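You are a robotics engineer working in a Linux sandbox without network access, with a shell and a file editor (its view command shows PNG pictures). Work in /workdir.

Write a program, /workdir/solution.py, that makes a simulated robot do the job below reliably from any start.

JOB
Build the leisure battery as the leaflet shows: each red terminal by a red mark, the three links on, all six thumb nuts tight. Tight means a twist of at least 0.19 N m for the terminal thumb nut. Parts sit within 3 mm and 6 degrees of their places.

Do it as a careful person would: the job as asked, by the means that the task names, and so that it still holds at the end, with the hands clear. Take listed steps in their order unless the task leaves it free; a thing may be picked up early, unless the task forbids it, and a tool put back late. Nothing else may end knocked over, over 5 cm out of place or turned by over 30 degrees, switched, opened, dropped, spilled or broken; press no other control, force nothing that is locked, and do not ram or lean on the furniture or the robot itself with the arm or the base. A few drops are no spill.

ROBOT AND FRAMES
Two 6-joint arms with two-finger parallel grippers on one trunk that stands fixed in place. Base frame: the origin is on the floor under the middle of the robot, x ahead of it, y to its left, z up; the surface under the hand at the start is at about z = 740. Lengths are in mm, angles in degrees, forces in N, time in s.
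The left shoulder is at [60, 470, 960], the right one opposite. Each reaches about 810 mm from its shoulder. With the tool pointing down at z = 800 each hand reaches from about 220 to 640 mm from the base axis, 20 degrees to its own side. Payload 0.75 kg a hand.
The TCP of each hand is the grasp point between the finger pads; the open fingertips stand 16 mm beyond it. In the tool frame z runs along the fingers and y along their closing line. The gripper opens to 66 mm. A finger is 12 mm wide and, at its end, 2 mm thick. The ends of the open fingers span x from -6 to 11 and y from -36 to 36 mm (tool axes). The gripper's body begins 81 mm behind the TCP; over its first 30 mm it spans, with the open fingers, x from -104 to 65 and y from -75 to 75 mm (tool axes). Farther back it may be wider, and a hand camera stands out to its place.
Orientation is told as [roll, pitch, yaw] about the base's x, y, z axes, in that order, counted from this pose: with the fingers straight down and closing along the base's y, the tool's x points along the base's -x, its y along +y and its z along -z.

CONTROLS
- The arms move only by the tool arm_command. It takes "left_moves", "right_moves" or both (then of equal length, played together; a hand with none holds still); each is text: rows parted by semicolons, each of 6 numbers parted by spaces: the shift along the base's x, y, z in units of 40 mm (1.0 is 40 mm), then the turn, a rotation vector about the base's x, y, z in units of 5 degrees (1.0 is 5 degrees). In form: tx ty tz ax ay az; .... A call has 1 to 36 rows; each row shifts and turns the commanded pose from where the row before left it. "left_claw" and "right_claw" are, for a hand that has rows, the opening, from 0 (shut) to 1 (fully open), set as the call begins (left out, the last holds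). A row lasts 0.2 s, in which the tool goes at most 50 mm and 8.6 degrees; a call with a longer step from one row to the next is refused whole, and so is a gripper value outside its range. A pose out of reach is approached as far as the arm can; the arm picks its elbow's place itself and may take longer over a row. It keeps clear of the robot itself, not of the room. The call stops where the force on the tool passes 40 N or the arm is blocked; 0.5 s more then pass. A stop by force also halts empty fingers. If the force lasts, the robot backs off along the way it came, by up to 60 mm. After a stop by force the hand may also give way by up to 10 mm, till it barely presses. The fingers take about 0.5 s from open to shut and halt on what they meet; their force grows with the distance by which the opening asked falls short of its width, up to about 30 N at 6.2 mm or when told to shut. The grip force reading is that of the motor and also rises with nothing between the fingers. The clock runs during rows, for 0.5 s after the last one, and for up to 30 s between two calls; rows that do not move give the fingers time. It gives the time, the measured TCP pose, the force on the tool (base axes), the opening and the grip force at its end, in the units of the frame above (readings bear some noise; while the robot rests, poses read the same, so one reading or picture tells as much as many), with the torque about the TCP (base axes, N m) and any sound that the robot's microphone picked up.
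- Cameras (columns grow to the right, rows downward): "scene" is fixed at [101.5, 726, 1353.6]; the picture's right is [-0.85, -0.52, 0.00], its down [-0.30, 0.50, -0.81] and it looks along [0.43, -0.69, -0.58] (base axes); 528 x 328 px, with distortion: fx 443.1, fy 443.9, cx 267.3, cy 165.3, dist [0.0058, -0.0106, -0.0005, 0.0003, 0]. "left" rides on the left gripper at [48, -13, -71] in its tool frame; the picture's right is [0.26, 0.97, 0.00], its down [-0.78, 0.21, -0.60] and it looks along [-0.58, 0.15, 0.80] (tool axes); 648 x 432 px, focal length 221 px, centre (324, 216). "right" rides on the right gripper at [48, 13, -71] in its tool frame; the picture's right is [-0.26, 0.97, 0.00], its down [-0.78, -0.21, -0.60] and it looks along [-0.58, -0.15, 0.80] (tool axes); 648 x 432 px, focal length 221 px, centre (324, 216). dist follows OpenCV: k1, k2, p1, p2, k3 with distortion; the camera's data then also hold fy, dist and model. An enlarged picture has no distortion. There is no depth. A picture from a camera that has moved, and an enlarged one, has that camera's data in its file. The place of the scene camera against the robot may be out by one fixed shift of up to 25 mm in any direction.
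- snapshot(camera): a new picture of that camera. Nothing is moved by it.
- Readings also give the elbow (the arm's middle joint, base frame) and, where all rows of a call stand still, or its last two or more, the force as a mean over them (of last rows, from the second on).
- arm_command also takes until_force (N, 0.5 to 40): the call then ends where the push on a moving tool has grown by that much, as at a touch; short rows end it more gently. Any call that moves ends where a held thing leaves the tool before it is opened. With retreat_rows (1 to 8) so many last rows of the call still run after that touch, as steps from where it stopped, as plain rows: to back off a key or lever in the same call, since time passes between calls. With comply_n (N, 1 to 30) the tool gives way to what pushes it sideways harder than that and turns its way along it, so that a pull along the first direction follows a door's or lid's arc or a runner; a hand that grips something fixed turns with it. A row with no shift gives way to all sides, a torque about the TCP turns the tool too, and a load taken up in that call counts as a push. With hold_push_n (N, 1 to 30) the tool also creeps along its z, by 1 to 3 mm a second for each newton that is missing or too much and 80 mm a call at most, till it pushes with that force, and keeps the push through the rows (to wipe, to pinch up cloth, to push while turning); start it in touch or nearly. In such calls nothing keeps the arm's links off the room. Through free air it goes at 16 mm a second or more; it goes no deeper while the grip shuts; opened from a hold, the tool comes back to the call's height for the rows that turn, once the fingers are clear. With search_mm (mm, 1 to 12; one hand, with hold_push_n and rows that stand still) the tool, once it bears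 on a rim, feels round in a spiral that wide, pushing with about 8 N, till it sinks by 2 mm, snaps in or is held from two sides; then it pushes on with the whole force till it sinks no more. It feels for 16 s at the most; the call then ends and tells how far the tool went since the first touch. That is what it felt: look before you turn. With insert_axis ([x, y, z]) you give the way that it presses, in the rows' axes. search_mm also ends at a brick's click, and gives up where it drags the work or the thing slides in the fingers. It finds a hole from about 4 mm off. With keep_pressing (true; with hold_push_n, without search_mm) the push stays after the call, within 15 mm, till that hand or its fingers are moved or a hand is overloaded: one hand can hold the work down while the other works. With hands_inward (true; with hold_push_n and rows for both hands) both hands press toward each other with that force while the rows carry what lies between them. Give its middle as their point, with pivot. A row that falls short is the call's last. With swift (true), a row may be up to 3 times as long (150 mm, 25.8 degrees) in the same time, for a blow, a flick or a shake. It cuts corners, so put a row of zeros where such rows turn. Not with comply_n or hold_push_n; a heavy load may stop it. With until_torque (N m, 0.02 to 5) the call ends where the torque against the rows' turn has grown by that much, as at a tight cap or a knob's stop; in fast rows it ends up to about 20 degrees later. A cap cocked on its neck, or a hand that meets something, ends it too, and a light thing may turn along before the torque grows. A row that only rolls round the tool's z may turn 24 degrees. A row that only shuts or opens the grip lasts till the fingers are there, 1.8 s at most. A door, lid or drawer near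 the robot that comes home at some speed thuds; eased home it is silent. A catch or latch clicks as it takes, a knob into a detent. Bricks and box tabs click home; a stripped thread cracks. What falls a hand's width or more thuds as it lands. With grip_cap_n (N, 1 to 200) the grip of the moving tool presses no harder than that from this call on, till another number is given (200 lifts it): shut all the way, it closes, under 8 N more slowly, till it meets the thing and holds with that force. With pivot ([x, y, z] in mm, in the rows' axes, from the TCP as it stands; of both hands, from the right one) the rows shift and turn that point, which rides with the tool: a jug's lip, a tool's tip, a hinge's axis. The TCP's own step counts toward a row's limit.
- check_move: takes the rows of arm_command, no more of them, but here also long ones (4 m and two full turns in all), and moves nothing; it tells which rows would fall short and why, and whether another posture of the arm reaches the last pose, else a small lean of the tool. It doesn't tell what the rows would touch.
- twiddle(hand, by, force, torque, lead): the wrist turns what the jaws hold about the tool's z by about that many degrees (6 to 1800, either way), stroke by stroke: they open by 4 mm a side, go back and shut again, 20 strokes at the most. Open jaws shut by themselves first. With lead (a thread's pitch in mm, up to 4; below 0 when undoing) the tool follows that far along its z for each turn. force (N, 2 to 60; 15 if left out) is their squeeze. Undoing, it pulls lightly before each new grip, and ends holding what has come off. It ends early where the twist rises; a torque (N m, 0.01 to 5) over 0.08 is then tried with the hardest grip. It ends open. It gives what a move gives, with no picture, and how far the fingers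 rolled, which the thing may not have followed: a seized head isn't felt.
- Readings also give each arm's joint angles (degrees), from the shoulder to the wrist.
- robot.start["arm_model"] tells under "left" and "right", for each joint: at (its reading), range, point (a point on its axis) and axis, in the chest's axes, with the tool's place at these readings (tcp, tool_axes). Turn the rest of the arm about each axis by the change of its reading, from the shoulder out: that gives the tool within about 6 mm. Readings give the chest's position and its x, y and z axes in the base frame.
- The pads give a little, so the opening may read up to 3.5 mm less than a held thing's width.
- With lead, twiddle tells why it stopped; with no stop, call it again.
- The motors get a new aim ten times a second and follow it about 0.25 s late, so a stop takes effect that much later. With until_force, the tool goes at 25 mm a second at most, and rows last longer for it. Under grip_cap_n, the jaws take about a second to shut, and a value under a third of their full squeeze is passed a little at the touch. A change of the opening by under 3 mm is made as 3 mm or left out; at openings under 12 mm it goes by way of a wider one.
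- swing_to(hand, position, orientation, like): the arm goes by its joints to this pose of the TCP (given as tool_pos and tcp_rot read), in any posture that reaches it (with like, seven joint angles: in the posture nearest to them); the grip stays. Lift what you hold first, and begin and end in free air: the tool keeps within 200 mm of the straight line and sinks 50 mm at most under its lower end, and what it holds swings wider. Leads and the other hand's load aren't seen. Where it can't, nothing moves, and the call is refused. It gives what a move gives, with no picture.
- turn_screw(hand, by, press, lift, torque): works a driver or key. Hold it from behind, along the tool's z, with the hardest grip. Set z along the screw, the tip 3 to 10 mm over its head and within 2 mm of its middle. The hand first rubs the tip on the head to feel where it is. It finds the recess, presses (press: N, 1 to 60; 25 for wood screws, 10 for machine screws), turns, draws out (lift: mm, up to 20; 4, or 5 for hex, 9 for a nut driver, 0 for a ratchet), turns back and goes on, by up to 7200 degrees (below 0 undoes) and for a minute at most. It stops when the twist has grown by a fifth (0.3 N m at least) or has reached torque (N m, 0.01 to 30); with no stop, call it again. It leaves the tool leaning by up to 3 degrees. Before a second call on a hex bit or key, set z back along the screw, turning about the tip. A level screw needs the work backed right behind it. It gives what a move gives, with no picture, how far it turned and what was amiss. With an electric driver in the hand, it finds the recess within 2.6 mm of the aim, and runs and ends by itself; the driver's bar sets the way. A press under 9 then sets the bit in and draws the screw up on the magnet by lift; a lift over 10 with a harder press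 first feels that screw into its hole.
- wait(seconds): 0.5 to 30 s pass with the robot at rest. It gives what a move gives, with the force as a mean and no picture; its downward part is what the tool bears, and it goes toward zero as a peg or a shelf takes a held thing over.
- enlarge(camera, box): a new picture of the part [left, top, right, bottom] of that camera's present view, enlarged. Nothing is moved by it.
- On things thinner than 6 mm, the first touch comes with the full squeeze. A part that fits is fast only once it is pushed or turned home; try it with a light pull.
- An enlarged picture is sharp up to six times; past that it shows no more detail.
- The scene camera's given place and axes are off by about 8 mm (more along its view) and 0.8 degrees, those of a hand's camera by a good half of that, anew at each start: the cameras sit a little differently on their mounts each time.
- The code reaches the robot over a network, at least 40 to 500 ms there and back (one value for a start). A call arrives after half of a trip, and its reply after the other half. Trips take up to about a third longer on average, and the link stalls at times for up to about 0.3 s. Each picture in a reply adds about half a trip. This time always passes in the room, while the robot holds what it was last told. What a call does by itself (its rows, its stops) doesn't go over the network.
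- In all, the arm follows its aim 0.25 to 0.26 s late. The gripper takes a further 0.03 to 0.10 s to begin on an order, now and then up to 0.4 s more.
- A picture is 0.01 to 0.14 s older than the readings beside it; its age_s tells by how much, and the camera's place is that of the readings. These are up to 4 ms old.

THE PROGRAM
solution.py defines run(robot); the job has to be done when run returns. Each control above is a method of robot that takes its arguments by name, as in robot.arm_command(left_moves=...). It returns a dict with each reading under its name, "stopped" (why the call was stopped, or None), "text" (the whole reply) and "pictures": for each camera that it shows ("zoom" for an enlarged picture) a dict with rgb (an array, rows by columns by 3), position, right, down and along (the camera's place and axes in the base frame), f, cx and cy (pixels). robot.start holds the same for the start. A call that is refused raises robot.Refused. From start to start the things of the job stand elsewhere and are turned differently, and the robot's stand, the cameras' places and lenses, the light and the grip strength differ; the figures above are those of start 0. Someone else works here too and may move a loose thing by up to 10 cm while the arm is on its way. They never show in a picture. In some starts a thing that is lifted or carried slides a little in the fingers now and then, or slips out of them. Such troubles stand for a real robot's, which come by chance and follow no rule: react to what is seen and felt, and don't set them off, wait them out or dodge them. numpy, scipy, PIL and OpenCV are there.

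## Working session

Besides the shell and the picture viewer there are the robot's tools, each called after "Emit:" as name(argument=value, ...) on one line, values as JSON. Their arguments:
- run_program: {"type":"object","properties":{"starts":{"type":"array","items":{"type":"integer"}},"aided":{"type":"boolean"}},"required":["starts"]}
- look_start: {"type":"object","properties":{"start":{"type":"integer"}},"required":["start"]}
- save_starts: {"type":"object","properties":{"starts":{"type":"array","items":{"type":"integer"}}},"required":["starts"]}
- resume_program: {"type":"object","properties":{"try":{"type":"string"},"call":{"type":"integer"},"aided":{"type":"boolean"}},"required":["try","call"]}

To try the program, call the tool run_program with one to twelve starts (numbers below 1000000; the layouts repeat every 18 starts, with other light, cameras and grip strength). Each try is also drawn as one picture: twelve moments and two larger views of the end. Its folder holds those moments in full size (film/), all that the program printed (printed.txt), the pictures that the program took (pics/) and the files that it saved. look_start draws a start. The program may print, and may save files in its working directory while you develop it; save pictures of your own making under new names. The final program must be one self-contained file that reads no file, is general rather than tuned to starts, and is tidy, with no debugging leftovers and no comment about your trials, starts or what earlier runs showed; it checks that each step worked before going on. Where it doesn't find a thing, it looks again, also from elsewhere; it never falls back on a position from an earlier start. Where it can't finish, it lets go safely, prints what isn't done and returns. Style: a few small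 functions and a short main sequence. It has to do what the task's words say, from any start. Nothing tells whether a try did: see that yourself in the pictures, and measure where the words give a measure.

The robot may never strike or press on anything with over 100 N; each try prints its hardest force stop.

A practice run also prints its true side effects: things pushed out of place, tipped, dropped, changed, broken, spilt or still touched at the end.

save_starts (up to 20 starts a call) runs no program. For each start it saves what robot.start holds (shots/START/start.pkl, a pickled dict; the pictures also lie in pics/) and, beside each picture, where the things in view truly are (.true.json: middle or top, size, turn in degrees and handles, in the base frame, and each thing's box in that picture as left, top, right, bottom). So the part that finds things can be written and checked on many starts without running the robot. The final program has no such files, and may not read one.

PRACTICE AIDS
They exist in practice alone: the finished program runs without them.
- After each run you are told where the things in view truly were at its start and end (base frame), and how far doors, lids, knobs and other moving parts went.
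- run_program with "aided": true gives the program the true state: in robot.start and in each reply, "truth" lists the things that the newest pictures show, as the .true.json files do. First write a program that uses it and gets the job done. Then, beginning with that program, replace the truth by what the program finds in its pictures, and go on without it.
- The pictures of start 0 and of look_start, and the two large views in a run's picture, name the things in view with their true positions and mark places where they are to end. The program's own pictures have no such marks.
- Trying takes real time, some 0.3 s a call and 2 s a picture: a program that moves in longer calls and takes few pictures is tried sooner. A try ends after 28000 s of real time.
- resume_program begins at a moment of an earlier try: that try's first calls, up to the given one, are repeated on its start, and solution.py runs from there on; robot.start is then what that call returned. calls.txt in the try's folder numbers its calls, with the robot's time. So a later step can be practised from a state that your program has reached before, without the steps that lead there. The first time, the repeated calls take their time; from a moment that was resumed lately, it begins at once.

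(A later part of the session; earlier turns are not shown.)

```bash
cd /workdir; cat runs/003*/printed.txt | cut -c1-400; ls runs/003*/pics | wc -l
```

```text
/workdir/runs/003_start0 ['.link', 'solution.py', 'printed.txt', 'pics'] True
d [60, -40, -100] (0, 0, 0) err [-3.9  3.5 -0.6] [0.9, 0.8, -0.3] [-2.8, 4.5, -1.1] 1.6 [] 2.12
t: 1.6
left_tool_pos: [378.6, 107.6, 932.3]
left_tcp_rot: [0.9, 0.8, -0.3]
left_contact_force: [-2.8, 4.5, -1.1]
left_wrist_torque: [0.12, 0.04, 0.01]
left_finger_gap: 66.0
left_gripper_force: 0.0
left_joint angles: [48.7, 28.1, 0.0, 74.3, 0.0, 78.8, 48.4]
left_elbow: [188.0, 324.0, 1196.0]
right_tool_pos: [374.8, -183.8, 1010.3]
right_tcp_rot: [-0.9, 0.7, 0.3]
right_contact_force: [-1.2, -0.6, -0.6]
right_wrist_torque: [0.12, -0.04, -0.03]
right_finger_gap: 66.0
right_gripper_force: 0.0
right_joint angles: [42.4, 14.0, 0.0, 81.1, -0.2, 86.0, 42.1]
right_elbow: [155.9, -382.0, 1236.9]
left joints allow a turn about the tool's z of: [220.0, -120.0]
chest position: [0.1, -0.1, 959.9]
chest axes: [[1.0, 0.0, 0.0], [0.0, 1.0, 0.0], [0.0, 0.0, 1.0]]
d [0, 0, 0] (0, 0, 0) err [-3.1  2.6 -1. ] [0.9, 0.7, -0.3] [-3.8, 3.7, -1.4] 2.3 [] 0.97
d [0, 0, 0] (0, 0, 0) err [-3.   2.5 -0.9] [0.9, 0.7, -0.3] [-3.8, 4.2, -0.6] 3.1 [] 0.97
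d [1, 0, 0] (0, 0, 0) err [-3.6  2.7 -0.8] [0.8, 0.7, -0.3] [-3.5, 3.0, -1.0] 3.8 [] 1.01
d [1, 0, 0] (0, 0, 0) err [-3.6  2.1 -0.6] [0.8, 0.6, -0.3] [-2.5, 3.4, -0.6] 4.6 [] 1.02
d [1, 0, 0] (0, 0, 0) err [-3.1  1.   0.4] [0.6, 0.5, -0.3] [-3.5, 4.9, -1.1] 5.3 [] 1.03
d [1, 0, 0] (0, 0, 0) err [-2.5  2.   0.3] [0.6, 0.5, -0.2] [-4.4, 3.5, -0.2] 6.1 [] 1.09
d [1, 0, 0] (0, 0, 0) err [-3.3  1.5  0.4] [0.6, 0.5, -0.2] [-3.7, 5.0, 0.2] 6.8 [] 0.63
d [1, 0, 0] (0, 0, 0) err [-3.1  1.   0.3] [0.6, 0.5, -0.3] [-3.2, 3.9, -0.8] 7.6 [] 0.57
d [1, 0, 0] (0, 0, 0) err [-2.7  1.1  0.1] [0.6, 0.5, -0.2] [-4.2, 3.9, -1.0] 8.3 [] 1.02
d [1, 0, 0] (0, 0, 0) err [-3.6  1.1  0.1] [0.6, 0.5, -0.2] [-3.5, 4.1, -0.5] 9.1 [] 1.01
d [-1, 0, 0] (0, 0, 0) err [-2.2  1.3  0.1] [0.6, 0.5, -0.3] [-3.4, 3.7, -0.4] 9.8 [] 1.00
d [-1, 0, 0] (0, 0, 0) err [-1.2  1.2  0.1] [0.6, 0.5, -0.2] [0.2, 0.3, 0.5] 10.6 [] 1.00
d [-1, 0, 0] (0, 0, 0) err [-0.3  1.3  0.1] [0.7, 0.6, -0.2] [-2.7, 3.4, -0.1] 11.3 [] 1.01
d [-1, 0, 0] (0, 0, 0) err [0.7 1.2 0.1] [0.7, 0.6, -0.3] [-0.1, 0.0, 0.4] 12.1 [] 0.80
d [-1, 0, 0] (0, 0, 0) err [ 1.3  0.9 -0. ] [0.7, 0.6, -0.3] [0.8, -0.5, 0.5] 12.8 [] 0.59
d [-1, 0, 0] (0, 0, 0) err [ 1.7  1.4 -1.7] [0.8, 0.7, -0.3] [2.4, -1.9, 1.0] 13.6 [] 0.57
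d [-1, 0, 0] (0, 0, 0) err [ 1.4  1.7 -3.6] [0.9, 0.8, -0.3] [2.6, -3.5, 0.7] 14.3 [] 0.55
d [-1, 0, 0] (0, 0, 0) err [ 2.   1.4 -3.7] [0.9, 0.8, -0.3] [3.6, -3.2, -0.6] 15.0 [] 0.72
d [0, 1, 0] (0, 0, 0) err [ 1.4  1.  -4.7] [1.1, 1.0, -0.3] [3.4, -3.1, -0.5] 15.8 [] 0.84
d [0, 1, 0] (0, 0, 0) err [ 0.8  0.8 -6.4] [1.2, 1.1, -0.3] [3.6, -4.1, 0.6] 16.5 [] 0.74
d [0, 1, 0] (0, 0, 0) err [-0.1  0.9 -8.1] [1.4, 1.3, -0.3] [4.5, -6.2, 0.2] 17.3 [] 0.84
d [0, 1, 0] (0, 0, 0) err [-0.4  0.1 -8.7] [1.4, 1.3, -0.3] [4.8, -5.6, -0.4] 18.0 [] 0.83
d [0, 1, 0] (0, 0, 0) err [-1.4  0.2 -9.9] [1.6, 1.4, -0.3] [6.0, -6.0, -0.1] 18.8 [] 0.82
d [0, 1, 0] (0, 0, 0) err [ -1.2  -0.2 -10.1] [1.6, 1.4, -0.2] [4.9, -5.8, 0.7] 19.5 [] 0.82
d [0, 1, 0] (0, 0, 0) err [ -1.1   0.5 -10. ] [1.5, 1.4, -0.2] [5.2, -5.1, -0.4] 20.3 [] 0.85
d [0, 1, 0] (0, 0, 0) err [-1.4  0.6 -8.7] [1.5, 1.4, -0.2] [5.2, -5.5, -0.1] 21.0 [] 0.83
d [0, -1, 0] (0, 0, 0) err [-1.4  1.7 -8.7] [1.5, 1.4, -0.2] [3.1, -4.1, 0.0] 21.8 [] 1.21
d [0, -1, 0] (0, 0, 0) err [-1.4  2.7 -8.5] [1.5, 1.3, -0.2] [1.7, -1.4, -1.0] 22.5 [] 0.89
d [0, -1, 0] (0, 0, 0) err [-1.4  3.6 -8.4] [1.5, 1.3, -0.2] [1.5, -2.1, -0.8] 23.3 [] 0.95
d [0, -1, 0] (0, 0, 0) err [-1.3  4.3 -8. ] [1.4, 1.3, -0.2] [-0.2, 1.0, -2.1] 24.0 [] 0.90
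d [0, -1, 0] (0, 0, 0) err [-1.3  3.3 -5.7] [1.2, 1.1, -0.3] [-1.3, 0.9, -1.8] 24.8 [] 0.91
d [0, -1, 0] (0, 0, 0) err [-0.7  3.6 -3.9] [1.1, 1.0, -0.3] [-2.0, 2.3, -0.7] 25.5 [] 0.92
d [0, -1, 0] (0, 0, 0) err [ 0.1  3.  -1.6] [0.8, 0.8, -0.3] [-3.0, 4.0, -1.4] 26.3 [] 0.92
d [0, -1, 0] (0, 0, 0) err [-0.8  3.5 -1.5] [0.9, 0.8, -0.3] [-3.0, 3.1, -1.1] 27.0 [] 0.98
d [0, 0, 1] (0, 0, 0) err [-0.8  3.4 -2.4] [0.9, 0.8, -0.3] [-2.8, 3.1, -0.5] 27.8 [] 0.75
d [0, 0, 1] (0, 0, 0) err [-0.8  3.3 -3.3] [0.8, 0.8, -0.3] [-1.9, 3.0, -0.9] 28.5 [] 0.72
d [0, 0, 1] (0, 0, 0) err [-1.   3.4 -4.2] [0.9, 0.8, -0.3] [-0.9, 1.3, -1.0] 29.3 [] 0.77
d [0, 0, 1] (0, 0, 0) err [-1.   3.3 -4.2] [0.9, 0.8, -0.3] [-2.5, 3.1, -2.0] 30.0 [] 0.59
d [0, 0, 1] (0, 0, 0) err [-0.6  3.  -4.4] [0.9, 0.8, -0.3] [-2.3, 3.8, -1.2] 30.8 [] 0.56
d [0, 0, 1] (0, 0, 0) err [-0.2  2.8 -3.9] [0.8, 0.8, -0.3] [-3.0, 3.5, -1.2] 31.5 [] 0.63
d [0, 0, 1] (0, 0, 0) err [-0.4  3.1 -4.8] [0.9, 0.8, -0.3] [-2.2, 1.8, -1.2] 32.2 [] 1.07
d [0, 0, 1] (0, 0, 0) err [-0.8  3.3 -5.6] [1.0, 0.9, -0.3] [-1.4, 2.2, -1.2] 33.0 [] 0.79
d [0, 0, -1] (0, 0, 0) err [-0.4  3.1 -4.1] [1.0, 0.9, -0.3] [-2.2, 2.4, -0.1] 33.7 [] 0.60
d [0, 0, -1] (0, 0, 0) err [-0.4  3.  -3. ] [1.0, 0.9, -0.3] [-0.6, -0.7, 0.3] 34.5 [] 0.81
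d [0, 0, -1] (0, 0, 0) err [-0.1  2.7 -2. ] [0.9, 0.8, -0.3] [0.4, -1.1, 0.6] 35.2 [] 0.73
d [0, 0, -1] (0, 0, 0) err [-0.2  2.4 -0.9] [0.8, 0.7, -0.3] [1.0, -1.1, 1.2] 36.0 [] 0.78
d [0, 0, -1] (0, 0, 0) err [0.  2.2 0.1] [0.7, 0.7, -0.3] [-0.8, -0.5, 0.2] 36.7 [] 0.80
d [0, 0, -1] (0, 0, 0) err [0.  2.2 1. ] [0.7, 0.7, -0.3] [-1.1, -0.2, 0.1] 37.5 [] 0.86
d [0, 0, -1] (0, 0, 0) err [0.3 1.9 1.9] [0.6, 0.6, -0.3] [-1.5, 1.5, 0.9] 38.2 [] 0.76
d [0, 0, -1] (0, 0, 0) err [0.9 1.4 2.5] [0.5, 0.5, -0.3] [-0.7, 0.5, 0.5] 39.0 [] 0.71
1.0829038619995117 t: 40.5
left_tool_pos: [383.5, 105.4, 935.2]
left_tcp_rot: [0.5, 0.5, -0.3]
left_contact_force: [-1.3, 0.6, 0.2]
left_mean force: [-1.16, 1.46, 0.66]
left_wrist_torque: [0.09, 0.04, 0.0]
left_finger_gap: 66.0
left_gripper_force: 0.0
left_joint angles: [48.4, 28.6, 0.0, 72.9, 0.1, 79.3, 48.0]
left_elbow: [190.0, 323.1, 1195.2]
right_tool_pos: [375.1, -183.1, 1010.4]
right_tcp_rot: [-0.9, 0.6, 0.3]
right_contact_force: [-1.5, -0.6, 0.4]
right_mean force: [-0.2, -0.29, -0.31]
right_wrist_torque: [0.02, 0.02, -0.01]
right_finger_gap: 66.0
right_gripper_force: 0.1
right_joint angles: [42.4, 14.1, 0.0, 80.9, -0.2, 86.1, 42.1]
right_elbow: [156.9, -382.0, 1236.1]
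chest position: [0.1, -0.1, 959.9]
chest axes: [[1.0, 0.0, 0.0], [0.0, 1.0, 0.0], [0.0, 0.0, 1.0]]
0.13481879234313965 {'stopped': None, 'text': 'left hand would fall short: row 5, 6, 7, 8, 9, 10, 11, 12, 13, 14, 15, 16, 17 (row 5: the arm is stretched; short by 29.0 mm and 0.0 degrees; no clear posture reaches the last pose from here)', 'left hand would fall short': 'row 5, 6, 7, 8, 9, 10, 11, 12, 13, 14, 15, 16, 17 (row 5: the arm is stretched; short by 29.0 mm and 0.0 degrees; no clear postu
0.5434277057647705
0.5027031898498535
10
```

Emit:
look_start(start=12)

```text
t: 0.0
left_tool_pos: [346.9, 60.5, 964.1]
left_tcp_rot: [0.7, 0.5, -0.4]
left_contact_force: [1.2, -1.0, -0.7]
left_wrist_torque: [0.01, 0.0, 0.01]
left_finger_gap: 66.0
left_gripper_force: 0.0
left_joint angles: [55.0, 30.6, 0.0, 64.0, 0.1, 86.3, 54.5]
left_elbow: [177.0, 302.9, 1188.0]
right_tool_pos: [339.3, -244.1, 1093.3]
right_tcp_rot: [-0.6, 0.7, 0.1]
right_contact_force: [-0.3, -0.7, 0.5]
right_wrist_torque: [-0.02, -0.02, 0.02]
right_finger_gap: 66.0
right_gripper_force: 0.0
right_joint angles: [39.0, 1.0, 0.0, 82.5, 0.0, 97.5, 38.8]
right_elbow: [110.2, -429.1, 1258.8]
chest position: [-0.1, -0.2, 959.8]
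chest axes: [[1.0, -0.0004, 0.0], [0.0004, 1.0, 0.0], [0.0, 0.0, 1.0]]
pictures: runs/004_start12/pics/000_scene.png, runs/004_start12/pics/000_right.png, runs/004_start12/pics/000_left.png
```

```bash
cd /workdir; cat > tmp/layouts.py <<'EOF'
import json,numpy as np,cv2
ims=[]
for i in range(18):
    T=json.load(open(f'shots/{i}/pics/000_scene.true.json'))['things']
    im=np.full((330,520,3),255,np.uint8); s=0.42
    P=lambda x,y:(int(260-y*s),int(345-x*s))
    for sy in (470,-470):
        for r,c in ((600,(0,0,255)),(560,(0,180,0))): cv2.circle(im,P(60,sy),int(r*s),c,1)
    for t in T:
        x,y,_=t['centre']; a=np.radians(t['yaw']); w,h=t['size'][0]/2,t['size'][1]/2
        R=np.array([[np.cos(a),-np.sin(a)],[np.sin(a),np.cos(a)]])
        pts=np.array([P(*(R@np.array(q)+[x,y])) for q in ((w,h),(w,-h),(-w,-h),(-w,h))])
        col={'cell case':(0,0,0),'copper cell link':(0,100,255),'terminal thumb nut':(0,180,200)}.get(t['name'],(255,0,0) if 'cell' in t['name'] else (150,150,150))
        cv2.polylines(im,[pts],True,col,2)
        if t['name']=='cell case': cv2.circle(im,P(*(R@np.array([100,0])+[x,y])),5,(0,200,0),-1)
    cv2.putText(im,str(i),(5,25),0,0.8,(0,0,0),2); cv2.rectangle(im,(0,0),(519,329),(0,0,0),1)
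    ims.append(im)
cv2.imwrite('tmp/lay.png',np.vstack([np.hstack(ims[k:k+3]) for k in range(0,18,3)]))
EOF
python3 tmp/layouts.py
```

```text
(no output)
```

View /workdir/tmp/lay.png

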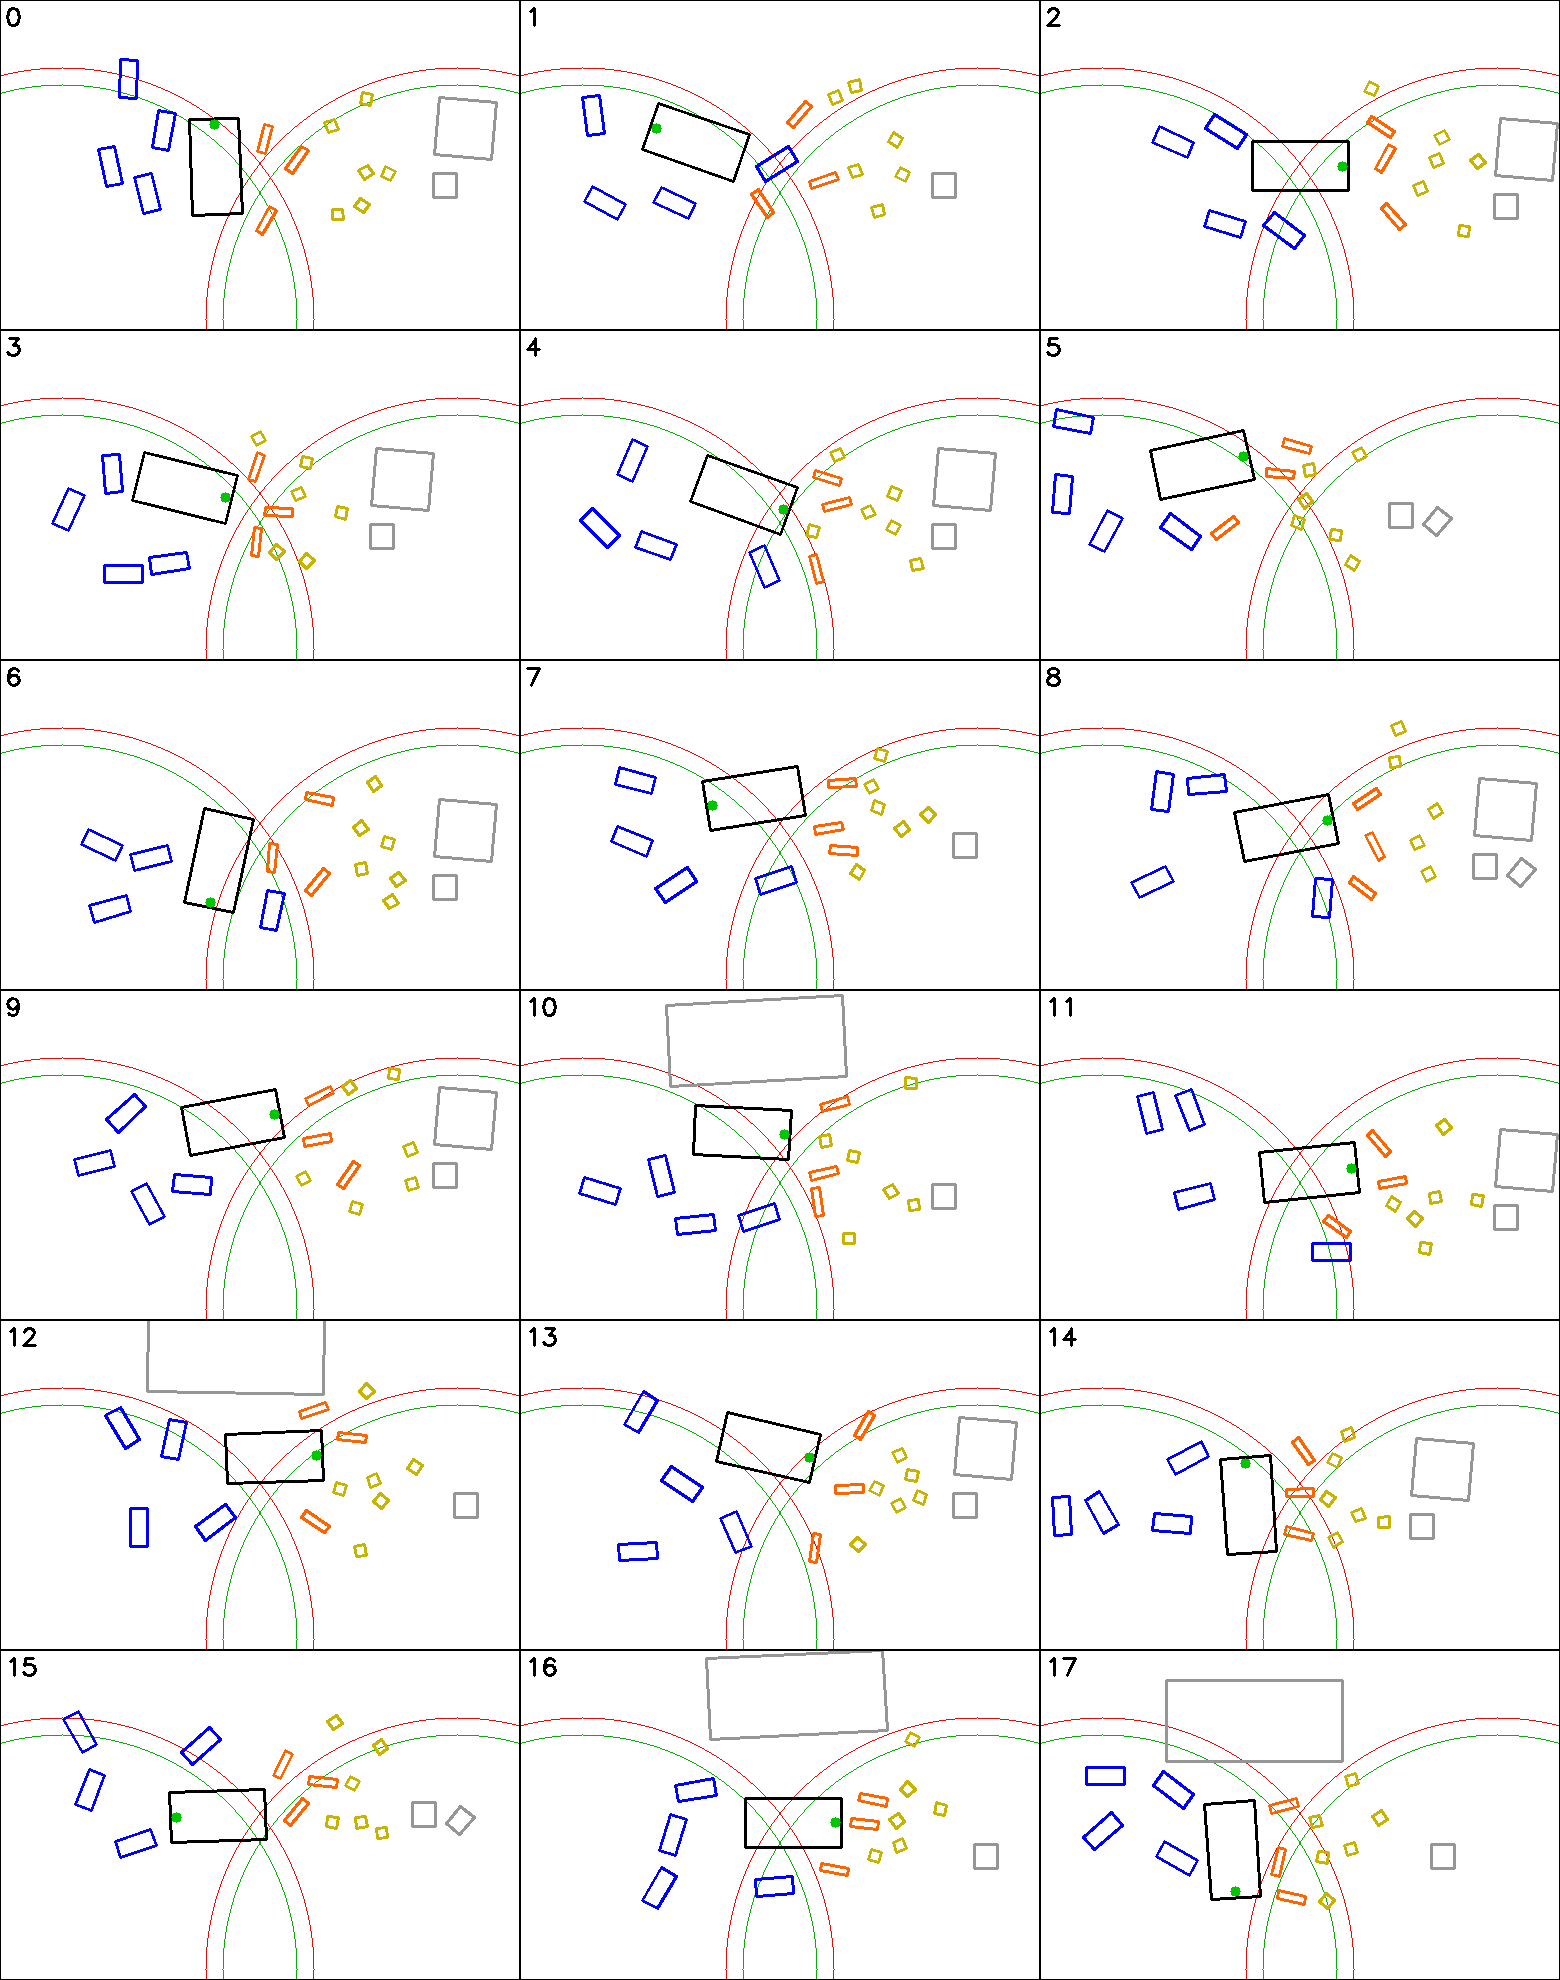

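View /workdir/runs/004_start12/pics/000_left.png

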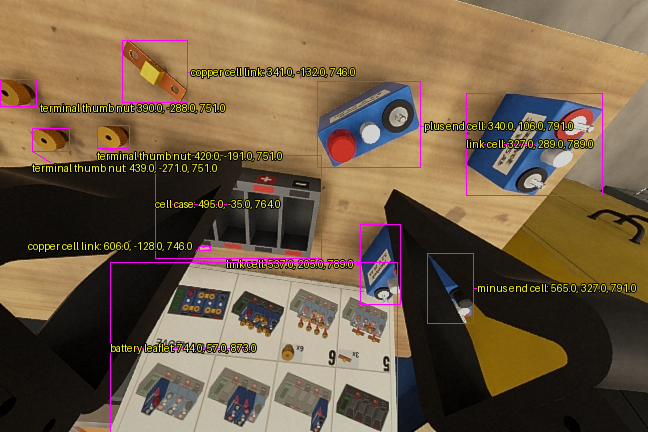

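```bash
cd /workdir; cat runs/004_start12/pics/000_left.json; python3 - <<'EOF'
import pickle,numpy as np
for i in (0,1,2,3):
    s=pickle.load(open(f'shots/{i}/start.pkl','rb'))
    print({k:v for k,v in s['pictures']['scene'].items() if k in('f','fy','cx','cy','dist')}, {k:v for k,v in s['pictures']['left'].items() if k in('f','cx','cy','dist')})
EOF
which gcc g++ clang; python3 -c "import numba" ; python3 -c "import mujoco"; python3 -c "import matplotlib; print(matplotlib.__version__)"; python3 --version; pip list 2>/dev/null | head -40
```

```text
{"position": [299.0, 46.4, 1035.4], "right": [-0.2492, 0.9684, 0.0139], "down": [0.7821, 0.1928, 0.5926], "along": [0.5712, 0.1585, -0.8054], "f": 220.8, "cx": 324.0, "cy": 216.0, "age_s": 0.042}{'f': 443.1, 'cx': 267.3, 'cy': 165.3, 'fy': 443.9, 'dist': array([ 0.0058, -0.0106, -0.0005,  0.0003,  0.    ])} {'f': 220.8, 'cx': 324.0, 'cy': 216.0}
{'f': 360.8, 'cx': 267.3, 'cy': 165.3, 'fy': 361.4, 'dist': array([ 0.0058, -0.0106, -0.0005,  0.0003,  0.    ])} {'f': 220.8, 'cx': 324.0, 'cy': 216.0}
{'f': 382.2, 'cx': 267.3, 'cy': 165.3, 'fy': 382.9, 'dist': array([ 0.0058, -0.0106, -0.0005,  0.0003,  0.    ])} {'f': 220.8, 'cx': 324.0, 'cy': 216.0}
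{'f': 443.1, 'cx': 267.3, 'cy': 165.3, 'fy': 443.9, 'dist': array([ 0.0058, -0.0106, -0.0005,  0.0003,  0.    ])} {'f': 220.8, 'cx': 324.0, 'cy': 216.0}
Python 3.13.15which: no gcc in (/usr/local/sbin:/usr/local/bin:/usr/sbin:/usr/bin:/sbin:/bin)
which: no g++ in (/usr/local/sbin:/usr/local/bin:/usr/sbin:/usr/bin:/sbin:/bin)
which: no clang in (/usr/local/sbin:/usr/local/bin:/usr/sbin:/usr/bin:/sbin:/bin)
Traceback (most recent call last):
  File "<string>", line 1, in <module>
    import numba
ModuleNotFoundError: No module named 'numba'
Traceback (most recent call last):
  File "<string>", line 1, in <module>
    import matplotlib; print(matplotlib.__version__)
    ^^^^^^^^^^^^^^^^^
ModuleNotFoundError: No module named 'matplotlib'
```

```bash
mkdir -p /workdir/dev; cd /workdir; cat > dev/lib.py <<'EOF'
import numpy as np, cv2, pickle, json, time
from scipy.spatial.transform import Rotation as Rot
np.set_printoptions(precision=2, suppress=True, linewidth=170)
R0=np.diag([-1.,1,-1])
def ori(rpy): return Rot.from_euler('xyz',rpy,degrees=True).as_matrix()@R0
def rpy(R): return Rot.from_matrix(R@R0).as_euler('xyz',degrees=True)
def rz(a): return Rot.from_euler('z',a,degrees=True).as_matrix()
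def ry(a): return Rot.from_euler('y',a,degrees=True).as_matrix()
def rx(a): return Rot.from_euler('x',a,degrees=True).as_matrix()
def rv(R): return Rot.from_matrix(R).as_rotvec(degrees=True)
def rm(v): return Rot.from_rotvec(v,degrees=True).as_matrix()
SH={'left':np.array([60,470,960.]),'right':np.array([60,-470,960.])}
L1=np.hypot(300,60); OFF=np.degrees(np.arctan2(60,300)); L3=199.7
def fk(side,q):
    A=rz(q[0]); B=A@ry(q[1]); C=B@ry(q[2]); D=C@rx(q[3])@ry(q[4])@rx(q[5])
    p=SH[side]+B@[60,0,300]+C@[300,0,0]+D@[L3,0,0]
    return p, D@ry(90)
def ik(side,p,R):
    w=p-R[:,2]*L3-SH[side]; q0=np.degrees(np.arctan2(w[1],w[0])); r=np.hypot(*w[:2]); d=min(np.linalg.norm(w),L1+300-1e-6)
    a=np.degrees(np.arccos((L1**2+d*d-300**2)/(2*L1*d))); b=np.degrees(np.arccos((300**2+d*d-L1**2)/(2*300*d)))
    el=np.degrees(np.arctan2(w[2],r)); q1=90-(el+a)-OFF; q2=-(el-b)-q1
    M=(rz(q0)@ry(q1+q2)).T@R@ry(-90)
    q4=np.degrees(np.arccos(np.clip(M[0,0],-1,1))); q3=np.degrees(np.arctan2(M[1,0],-M[2,0])); q5=np.degrees(np.arctan2(M[0,1],M[0,2]))
    return np.array([q0,q1,q2,q3,q4,q5])
LOG=[]
def dump(): pickle.dump(LOG,open('log.pkl','wb'))
class Arm:
    def __init__(s,robot,side):
        s.robot,s.side=robot,side; s.read(robot.start); s.cp,s.cR=s.p.copy(),s.R.copy(); s.n=0
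    def read(s,r):
        s.r=r; s.p=np.array(r[s.side+'_tool_pos']); s.R=ori(r[s.side+'_tcp_rot']); s.f=np.array(r[s.side+'_contact_force']); s.gap=r[s.side+'_finger_gap']
    def cmd(s,p=None,R=None,claw=None,still=0,step=30,turn=8,n=None,**k):
        p=s.cp if p is None else np.array(p,float); R=s.cR if R is None else R
        d=p-s.cp; v=rv(R@s.cR.T)
        n=n or int(max(1,np.ceil(np.linalg.norm(d)/step),np.ceil(np.linalg.norm(v)/turn)))
        row=" ".join("%.6f"%x for x in list(d/n/40)+list(v/n/5))
        k[s.side+'_moves']=";".join([row]*n+["0 0 0 0 0 0"]*still)
        if claw is not None: k[s.side+'_claw']=claw
        r=s.robot.arm_command(**k); s.cp,s.cR=p.copy(),R.copy(); s.read(r)
        LOG.append(dict(kind='move',side=s.side,cp=s.cp,cR=s.cR,r={a:b for a,b in r.items() if a!='pictures'}))
        if r['stopped']: print('STOP',r['stopped'])
        return r
    def goto(s,p,R=None,it=2,**k):
        p=np.array(p,float); R=s.R if R is None else R
        s.cmd(p+s.cp-s.p, rm(rv(s.cR@s.R.T))@R,**k)
        for i in range(it): s.cmd(s.cp+p-s.p, R@s.R.T@s.cR)
    def pic(s,box=None,tag='',cam=None):
        cam=cam or s.side
        r=s.robot.enlarge(camera=cam,box=box) if box else s.robot.snapshot(camera=cam)
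        P=r['pictures']['zoom' if box else cam]
        LOG.append(dict(kind='pic',side=s.side,cam=cam,tag=tag,P=P,p=s.p,R=s.R,gap=s.gap,truth=r.get('truth')))
        return P
    def show(s,tag=''):
        print(tag,'t',s.r['t'],'p',s.p,'rpy',rpy(s.R),'cmd-p',s.cp-s.p,'f',s.f,'tq',s.r[s.side+'_wrist_torque'],'gap',s.gap,s.r[s.side+'_gripper_force'],s.r.get('sound',''))
def truth(r,name): return [t for t in r['truth'] if t['name']==name]
EOF
python3 - <<'EOF'
import sys; sys.path.insert(0,'/workdir/dev')
from lib import *
for i in (0,1,5,11):
    s=pickle.load(open(f'/workdir/shots/{i}/start.pkl','rb'))
    for side in ('left','right'):
        m=s['arm_model'][side]; p=np.array(m['tcp'])+[0,0,960]; R=np.array(m['tool_axes']).T
        q=ik(side,p,R); print(side,q,m['at'],fk(side,q)[0]-p, rv(fk(side,q)[1]@R.T), np.linalg.norm(np.array(m['point'][5])-m['tcp']))
        P=s['pictures'][side]; Rt=ori(s[side+'_tcp_rot'])
        print('   cam',Rt.T@(P['position']-s[side+'_tool_pos']), np.round(Rt.T@P['right'],4).tolist(), np.round(Rt.T@P['down'],4).tolist(), np.round(Rt.T@P['along'],4).tolist())
EOF
cat > solution.py <<'EOF'
import sys; sys.path.insert(0,'/workdir/dev')
from lib import *
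def run(robot):
    L=Arm(robot,'left'); Rr=Arm(robot,'right')
    Rr.cmd([330,-330,1000])
    L.goto([440,105,960],ori([0,0,0])); L.show()
    for c in (1,0.75,0.5,0.25,0):
        L.cmd(claw=c,still=4); L.show(); L.pic(tag='fing'); L.pic([180,130,468,322],tag='fingz')
    L.cmd(claw=1,still=3)
    for p,y in (([470,105,900],0),([400,105,900],0),([424,105,900],90),([424,105,900],-90),([380,105,900],-170),([424,105,1000],0),([424,105,860],0)):
        L.goto(p,ori([0,0,y]),it=1); L.show(); L.pic(tag='case'); L.pic([162,0,486,216],tag='casez')
    L.goto([400,150,920],ori([0,0,0]),it=0)
    for p,y in (([361,268,900],14),([361,268,860],14),([361,268,860],104),([425,356,860],13),([425,356,860],103)):
        L.goto(p,ori([0,0,y]),it=1); L.show(); L.pic(tag='cell'); L.pic([162,0,486,216],tag='cellz')
    L.goto([400,356,960],ori([0,0,0]),it=0)
    for p,y in (([332,-243,900],0),([332,-243,810],0),([332,-243,785],0),([441,-88,850],-35),([441,-88,800],-35),([441,-88,775],-35)):
        Rr.goto(p,ori([0,0,y]),it=1); Rr.show(); Rr.pic(tag='nut'); Rr.pic([216,70,432,214],tag='nutz')
    dump()
EOF
```

```text
left [-51.16  12.09 -10.5    0.06  89.25 -50.92] [51.15, 12.18, 0.0, 79.39, -0.03, 89.3, 50.86] [ 0. -0.  0.] [-0. -0. -0.] 199.72165631197834
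   cam [ 46.95 -12.78 -71.05] [0.2577, 0.9662, -0.0007] [-0.7749, 0.2062, -0.5975] [-0.5773, 0.1546, 0.8019]
right [42.38 13.91 -8.77 -0.07 85.82 42.14] [42.37, 14.0, 0.0, 81.12, -0.04, 85.88, 42.08] [0.   0.   0.01] [-0.  0. -0.] 199.72766458355235
   cam [ 47.11  13.8  -70.4 ] [-0.2547, 0.967, -0.0012] [-0.7754, -0.205, -0.5973] [-0.5778, -0.1513, 0.8021]
left [-51.4   13.61  -7.26  -0.1   84.52 -51.18] [51.39, 13.72, 0.0, 82.6, 0.13, 84.57, 51.12] [ 0. -0.  0.] [0. 0. 0.] 199.72536143414538
   cam [ 48.2  -12.22 -71.13] [0.2542, 0.9671, -0.0011] [-0.7769, 0.2035, -0.5959] [-0.5761, 0.1524, 0.8031]
right [ 59.95   9.72 -14.39  -0.05  95.51  59.72] [59.94, 9.82, 0.0, 75.48, -0.01, 95.57, 59.67] [-0. -0.  0.] [ 0. -0.  0.] 199.72183155579162
   cam [ 48.94  13.09 -70.45] [-0.257, 0.9664, -0.0014] [-0.7758, -0.2071, -0.596] [-0.5762, -0.1521, 0.803]
left [-28.07   9.04  -5.03   0.02  86.73 -27.99] [28.06, 9.13, 0.0, 84.85, 0.0, 86.8, 27.94] [-0.  0. -0.] [-0.  0.  0.] 199.71747544969617
   cam [ 47.62 -12.69 -71.2 ] [0.2554, 0.9668, -0.0015] [-0.7767, 0.2042, -0.5959] [-0.5758, 0.1534, 0.8032]
right [ 61.04  18.51 -23.92  -0.09  96.22  60.83] [61.03, 18.61, 0.0, 65.96, -0.05, 96.27, 60.78] [-0. -0.  0.] [-0.  0.  0.] 199.72052974093572
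   cam [ 47.52  13.58 -70.65] [-0.2571, 0.9664, -0.0024] [-0.7762, -0.2081, -0.5953] [-0.5757, -0.1512, 0.8035]
left [-62.56  29.56 -40.34   0.03 101.74 -62.3 ] [62.56, 29.66, 0.0, 49.51, 0.01, 101.8, 62.26] [-0.    0.    0.01] [-0. -0. -0.] 199.72816526469168
   cam [ 48.05 -12.05 -71.06] [0.2562, 0.9667, 0.0014] [-0.7758, 0.2063, -0.5963] [-0.5766, 0.1518, 0.8028]
right [-0.2  -3.91  9.37  0.1  85.36 -0.13] [-0.2, -3.81, 0.0, 99.23, 0.1, 85.44, -0.18] [ 0. -0.  0.] [-0.  0. -0.] 199.82292160810783
   cam [ 48.91  13.44 -70.4 ] [-0.2545, 0.9671, 0.0009] [-0.7761, -0.2036, -0.5969] [-0.577, -0.1527, 0.8024]
```

Emit:
run_program(starts=[0], aided=true)

```text
start 0: the program ran to its end; ended at 68 s after 94 calls; force stops 0; side effects: none; picture: runs/005_start0/film.png
truly, at the start (base frame, mm): cell case middle [424.0, 105.0, 764.0], turned 2.0 degrees; minus end cell middle [633.0, 313.0, 791.0], turned -92.0 degrees; link cell middle [510.0, 229.0, 789.0], turned -100.0 degrees; link cell middle [361.0, 268.0, 789.0], turned 104.0 degrees; plus end cell middle [425.0, 356.0, 791.0], turned 103.0 degrees; copper cell link middle [296.0, -15.0, 746.0], turned 151.0 degrees; copper cell link middle [490.0, -12.0, 746.0], turned 165.0 degrees; copper cell link middle [441.0, -88.0, 746.0], turned -35.0 degrees; terminal thumb nut middle [332.0, -243.0, 751.0], turned 55.0 degrees; terminal thumb nut middle [311.0, -185.0, 751.0], turned -89.0 degrees; terminal thumb nut middle [408.0, -305.0, 751.0], turned -25.0 degrees; terminal thumb nut middle [522.0, -170.0, 751.0], turned -161.0 degrees; terminal thumb nut middle [586.0, -253.0, 751.0], turned 169.0 degrees; terminal thumb nut middle [411.0, -253.0, 751.0], turned 124.0 degrees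; large burner lid middle [380.0, -440.0, 747.0], turned -90.0 degrees; pan support middle [515.0, -490.0, 764.0], turned -95.0 degrees
truly, at the end (base frame, mm): cell case middle [424.0, 105.0, 764.0], turned 2.0 degrees; minus end cell middle [633.0, 313.0, 791.0], turned -92.0 degrees; link cell middle [510.0, 229.0, 789.0], turned -100.0 degrees; link cell middle [361.0, 268.0, 789.0], turned 104.0 degrees; plus end cell middle [425.0, 356.0, 791.0], turned 103.0 degrees; copper cell link middle [296.0, -15.0, 746.0], turned 151.0 degrees; copper cell link middle [490.0, -12.0, 746.0], turned 165.0 degrees; copper cell link middle [441.0, -88.0, 746.0], turned -35.0 degrees; terminal thumb nut middle [332.0, -243.0, 751.0], turned 55.0 degrees; terminal thumb nut middle [311.0, -185.0, 751.0], turned -89.0 degrees; terminal thumb nut middle [408.0, -305.0, 751.0], turned -25.0 degrees; terminal thumb nut middle [522.0, -170.0, 751.0], turned -161.0 degrees; terminal thumb nut middle [586.0, -253.0, 751.0], turned 169.0 degrees; terminal thumb nut middle [411.0, -253.0, 751.0], turned 124.0 degrees; battery leaflet middle [737.0, 53.0, 873.0], turned -94.0 degrees; large burner lid middle [380.0, -440.0, 747.0], turned -90.0 degrees
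 104.9 959.4] rpy [-0.2  0.1  0. ] cmd-p [2.9 0.5 0.1] f [-1.8  2.4  0. ] tq [0.01, -0.09, 0.01] gap 0.0 23.7 
 t 17.6 p [471.6 103.8 900. ] rpy [-0.2 -0.1 -0.3] cmd-p [ 3.1 -0.6  0.9] f [-3.1  1.8  1. ] tq [0.06, 0.1, 0.06] gap 66.0 0.0 
 t 19.7 p [400.6 105.3 899. ] rpy [0.1 0.  0. ] cmd-p [ 0.1 -2.7 11.9] f [ 3.2 -2.1 -2.3] tq [-0.11, -0.08, -0.02] gap 66.0 0.0 
 t 23.5 p [427.  104.6 903. ] rpy [-0.6  0.1 90.4] cmd-p [-0.9 -1.4 -3. ] f [ 0.2 -0.7  1.9] tq [0.11, 0.04, -0.01] gap 66.0 0.1 
 t 26.2 p [425.  106.3 899. ] rpy [  0.4  -0.8 130.4] cmd-p [-2.4 -3.5 -1. ] f [-2.   1.8  0.9] tq [0.02, -0.05, -0.05] gap 66.0 0.0 
 t 27.8 p [425.6 107.6 899. ] rpy [  0.6  -0.9 130.8] cmd-p [-93.4  -7.9   1. ] f [-3.5  3.8 -0.9] tq [-0.05, -0.16, 0.01] gap 66.0 0.1 
 t 32.7 p [425.5 103.6 992.2] rpy [ 1.1  0.5 -0.2] cmd-p [-95.9  -6.   12.8] f [ 6.4 -6.3  2.8] tq [0.1, 0.04, -0.02] gap 66.0 0.1 
 t 35.2 p [422.4 108.1 856.1] rpy [ 0.3  0.1 -0.1] cmd-p [-92.1 -10.3   2.2] f [-4.2  3.9 -0.3] tq [-0.04, -0.1, -0.03] gap 66.0 0.1 
 t 38.8 p [360.5 269.  903.1] rpy [-0.4 -0.2 13.9] cmd-p [-93.2  -5.7  -0.1] f [ 2.5 -1.7  0.3] tq [0.1, 0.06, -0.01] gap 66.0 0.0 
 t 40.6 p [358.9 270.4 856.9] rpy [ 0.1  0.4 14.1] cmd-p [-91.5  -8.6  -1.7] f [-3.4  2.2  0.9] tq [-0.09, -0.07, 0.02] gap 66.0 0.1 
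 t 44.5 p [359.7 269.3 857.6] rpy [  0.5  -0.2 104.3] cmd-p [-91.9  -7.9   3. ] f [ 2.  -0.9 -1.7] tq [-0.12, -0.07, 0.04] gap 66.0 0.0 
 t 48.4 p [425.6 356.4 861.1] rpy [ 0.5 -0.1 12.8] cmd-p [-89.9  -6.4  -1.8] f [-2.2  1.   1.2] tq [0.1, 0.06, 0.02] gap 66.0 0.1 
 t 52.2 p [425.  356.8 857.7] rpy [  0.1   0.6 103.6] cmd-p [-92.3  -7.5   3.5] f [ 3.9 -0.5 -0.2] tq [-0.13, -0.03, 0.04] gap 65.9 0.0 
 t 58.1 p [ 329.1 -244.1  895.7] rpy [-0.4  0.2  0. ] cmd-p [ 6.4  1.2 -0. ] f [-3.8 -2.9 -0.2] tq [0.09, -0.09, -0.02] gap 66.0 0.1 
 t 60.1 p [ 333.8 -243.9  808.7] rpy [ 0.3 -0.1  0.2] cmd-p [-1.9  1.3 -6. ] f [ 1.4 -0.7  1.9] tq [-0.1, 0.05, 0.03] gap 66.0 0.2 
 t 61.8 p [ 331.6 -242.2  783.8] rpy [ 0.1  0.1 -0.3] cmd-p [-1.5  0.4 -4.6] f [0.  0.2 0.8] tq [-0.05, 0.04, 0.0] gap 66.0 0.0 
 t 64.7 p [441.1 -86.5 850. ] rpy [ -0.1  -0.2 -34.8] cmd-p [ 3.1  3.9 -0.1] f [-5.9 -5.5  0.1] tq [0.05, -0.11, -0.01] gap 66.0 0.0 
 t 66.5 p [439.8 -86.3 797.6] rpy [ -0.1   0.  -35.2] cmd-p [ 4.  -0.8 -1.2] f [-1.8 -1.6  1.7] tq [0.1, -0.1, -0.03] gap 66.0 0.0 
 t 68.2 p [441.7 -89.7 772.8] rpy [  0.2   0.1 -34.8] cmd-p [ 3.5  1.5 -2.5] f [-0.2 -0.2  2.3] tq [-0.11, 0.03, 0.01] gap 66.0 0.0
```

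```bash
cd /workdir; cat > dev/sheet.py <<'EOF'
import sys,pickle,glob,cv2,numpy as np
def sheet(ims,path,cols=3,w=None):
    if w: ims=[cv2.resize(i,(w,int(i.shape[0]*w/i.shape[1])),interpolation=cv2.INTER_AREA) for i in ims]
    h=max(i.shape[0] for i in ims); W=max(i.shape[1] for i in ims)
    ims=[cv2.copyMakeBorder(i,0,h-i.shape[0],0,W-i.shape[1],cv2.BORDER_CONSTANT) for i in ims]
    while len(ims)%cols: ims.append(np.zeros_like(ims[0]))
    cv2.imwrite(path,np.vstack([np.hstack(ims[k:k+cols]) for k in range(0,len(ims),cols)]))
def load(n): return pickle.load(open(glob.glob(f'/workdir/runs/{int(n):03d}_*/log.pkl')[0],'rb'))
if __name__=='__main__':
    L=[e for e in load(sys.argv[1]) if e['kind']=='pic']; ims=[]
    for i,e in enumerate(L):
        if sys.argv[2]=='all' or e['tag'] in sys.argv[2].split(',') or str(i) in sys.argv[2].split(','):
            im=e['P']['rgb'][:,:,::-1].copy(); cv2.putText(im,f"{i} {e['tag']}",(5,22),0,0.7,(0,255,0),2); ims.append(im)
    sheet(ims,'/workdir/tmp/s.png',int(sys.argv[3]) if len(sys.argv)>3 else 3,int(sys.argv[4]) if len(sys.argv)>4 else None)
EOF
head -8 runs/005*/printed.txt; python3 dev/sheet.py 5 0,1,4,5,8,9 2
```

```text
 t 4.8 p [441.8 105.7 959.5] rpy [0.  0.1 0. ] cmd-p [ 3.3 -0.3  0. ] f [-3.5  2.7 -0.6] tq [0.01, -0.1, 0.0] gap 66.0 0.0 
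 t 6.4 p [441.9 105.7 959.5] rpy [0.  0.1 0. ] cmd-p [ 3.2 -0.3  0. ] f [-1.2  1.5 -0.3] tq [0.02, -0.05, 0.0] gap 66.0 0.1 
 t 8.3 p [441.6 105.5 959.5] rpy [-0.1  0.2 -0. ] cmd-p [ 3.5 -0.1  0. ] f [-4.7  5.2 -1.6] tq [-0.03, -0.08, 0.05] gap 50.0 0.0 
 t 10.2 p [441.9 105.6 959.4] rpy [0.  0.1 0. ] cmd-p [ 3.2 -0.2  0.1] f [-1.4  2.  -0.9] tq [0.01, 0.09, 0.03] gap 33.0 0.1 
 t 11.9 p [442.6 105.  959.5] rpy [-0.2  0.   0. ] cmd-p [2.5 0.4 0. ] f [0.3 0.  0.9] tq [-0.07, 0.0, 0.03] gap 16.0 0.1 
 t 13.8 p [442.2 104.9 959.4] rpy [-0.2  0.1  0. ] cmd-p [2.9 0.5 0.1] f [-1.8  2.4  0. ] tq [0.01, -0.09, 0.01] gap 0.0 23.7 
 t 17.6 p [471.6 103.8 900. ] rpy [-0.2 -0.1 -0.3] cmd-p [ 3.1 -0.6  0.9] f [-3.1  1.8  1. ] tq [0.06, 0.1, 0.06] gap 66.0 0.0 
 t 19.7 p [400.6 105.3 899. ] rpy [0.1 0.  0. ] cmd-p [ 0.1 -2.7 11.9] f [ 3.2 -2.1 -2.3] tq [-0.11, -0.08, -0.02] gap 66.0 0.0 
```

View /workdir/tmp/s.png

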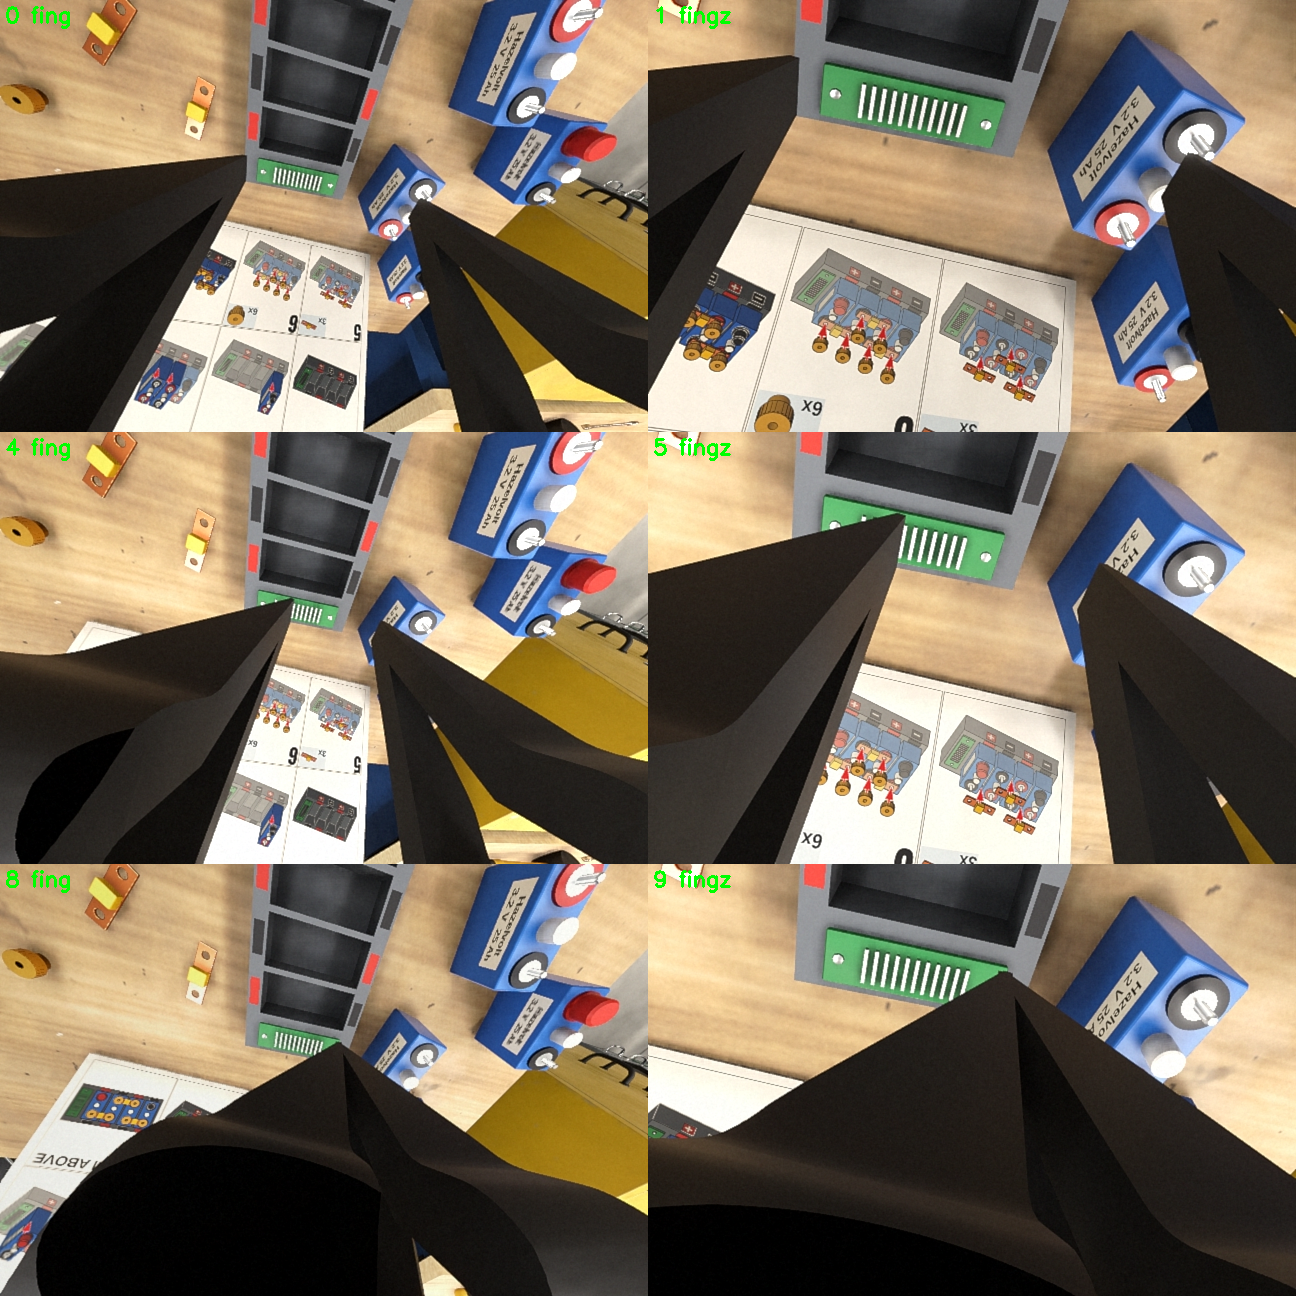

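```bash
cd /workdir; python3 dev/sheet.py 5 12,14,20,22,24,26,27,28,29,30,31,33 3; cp tmp/s.png tmp/s1.png; python3 dev/sheet.py 5 nut,nutz 4 480
```

```text
(no output)
```

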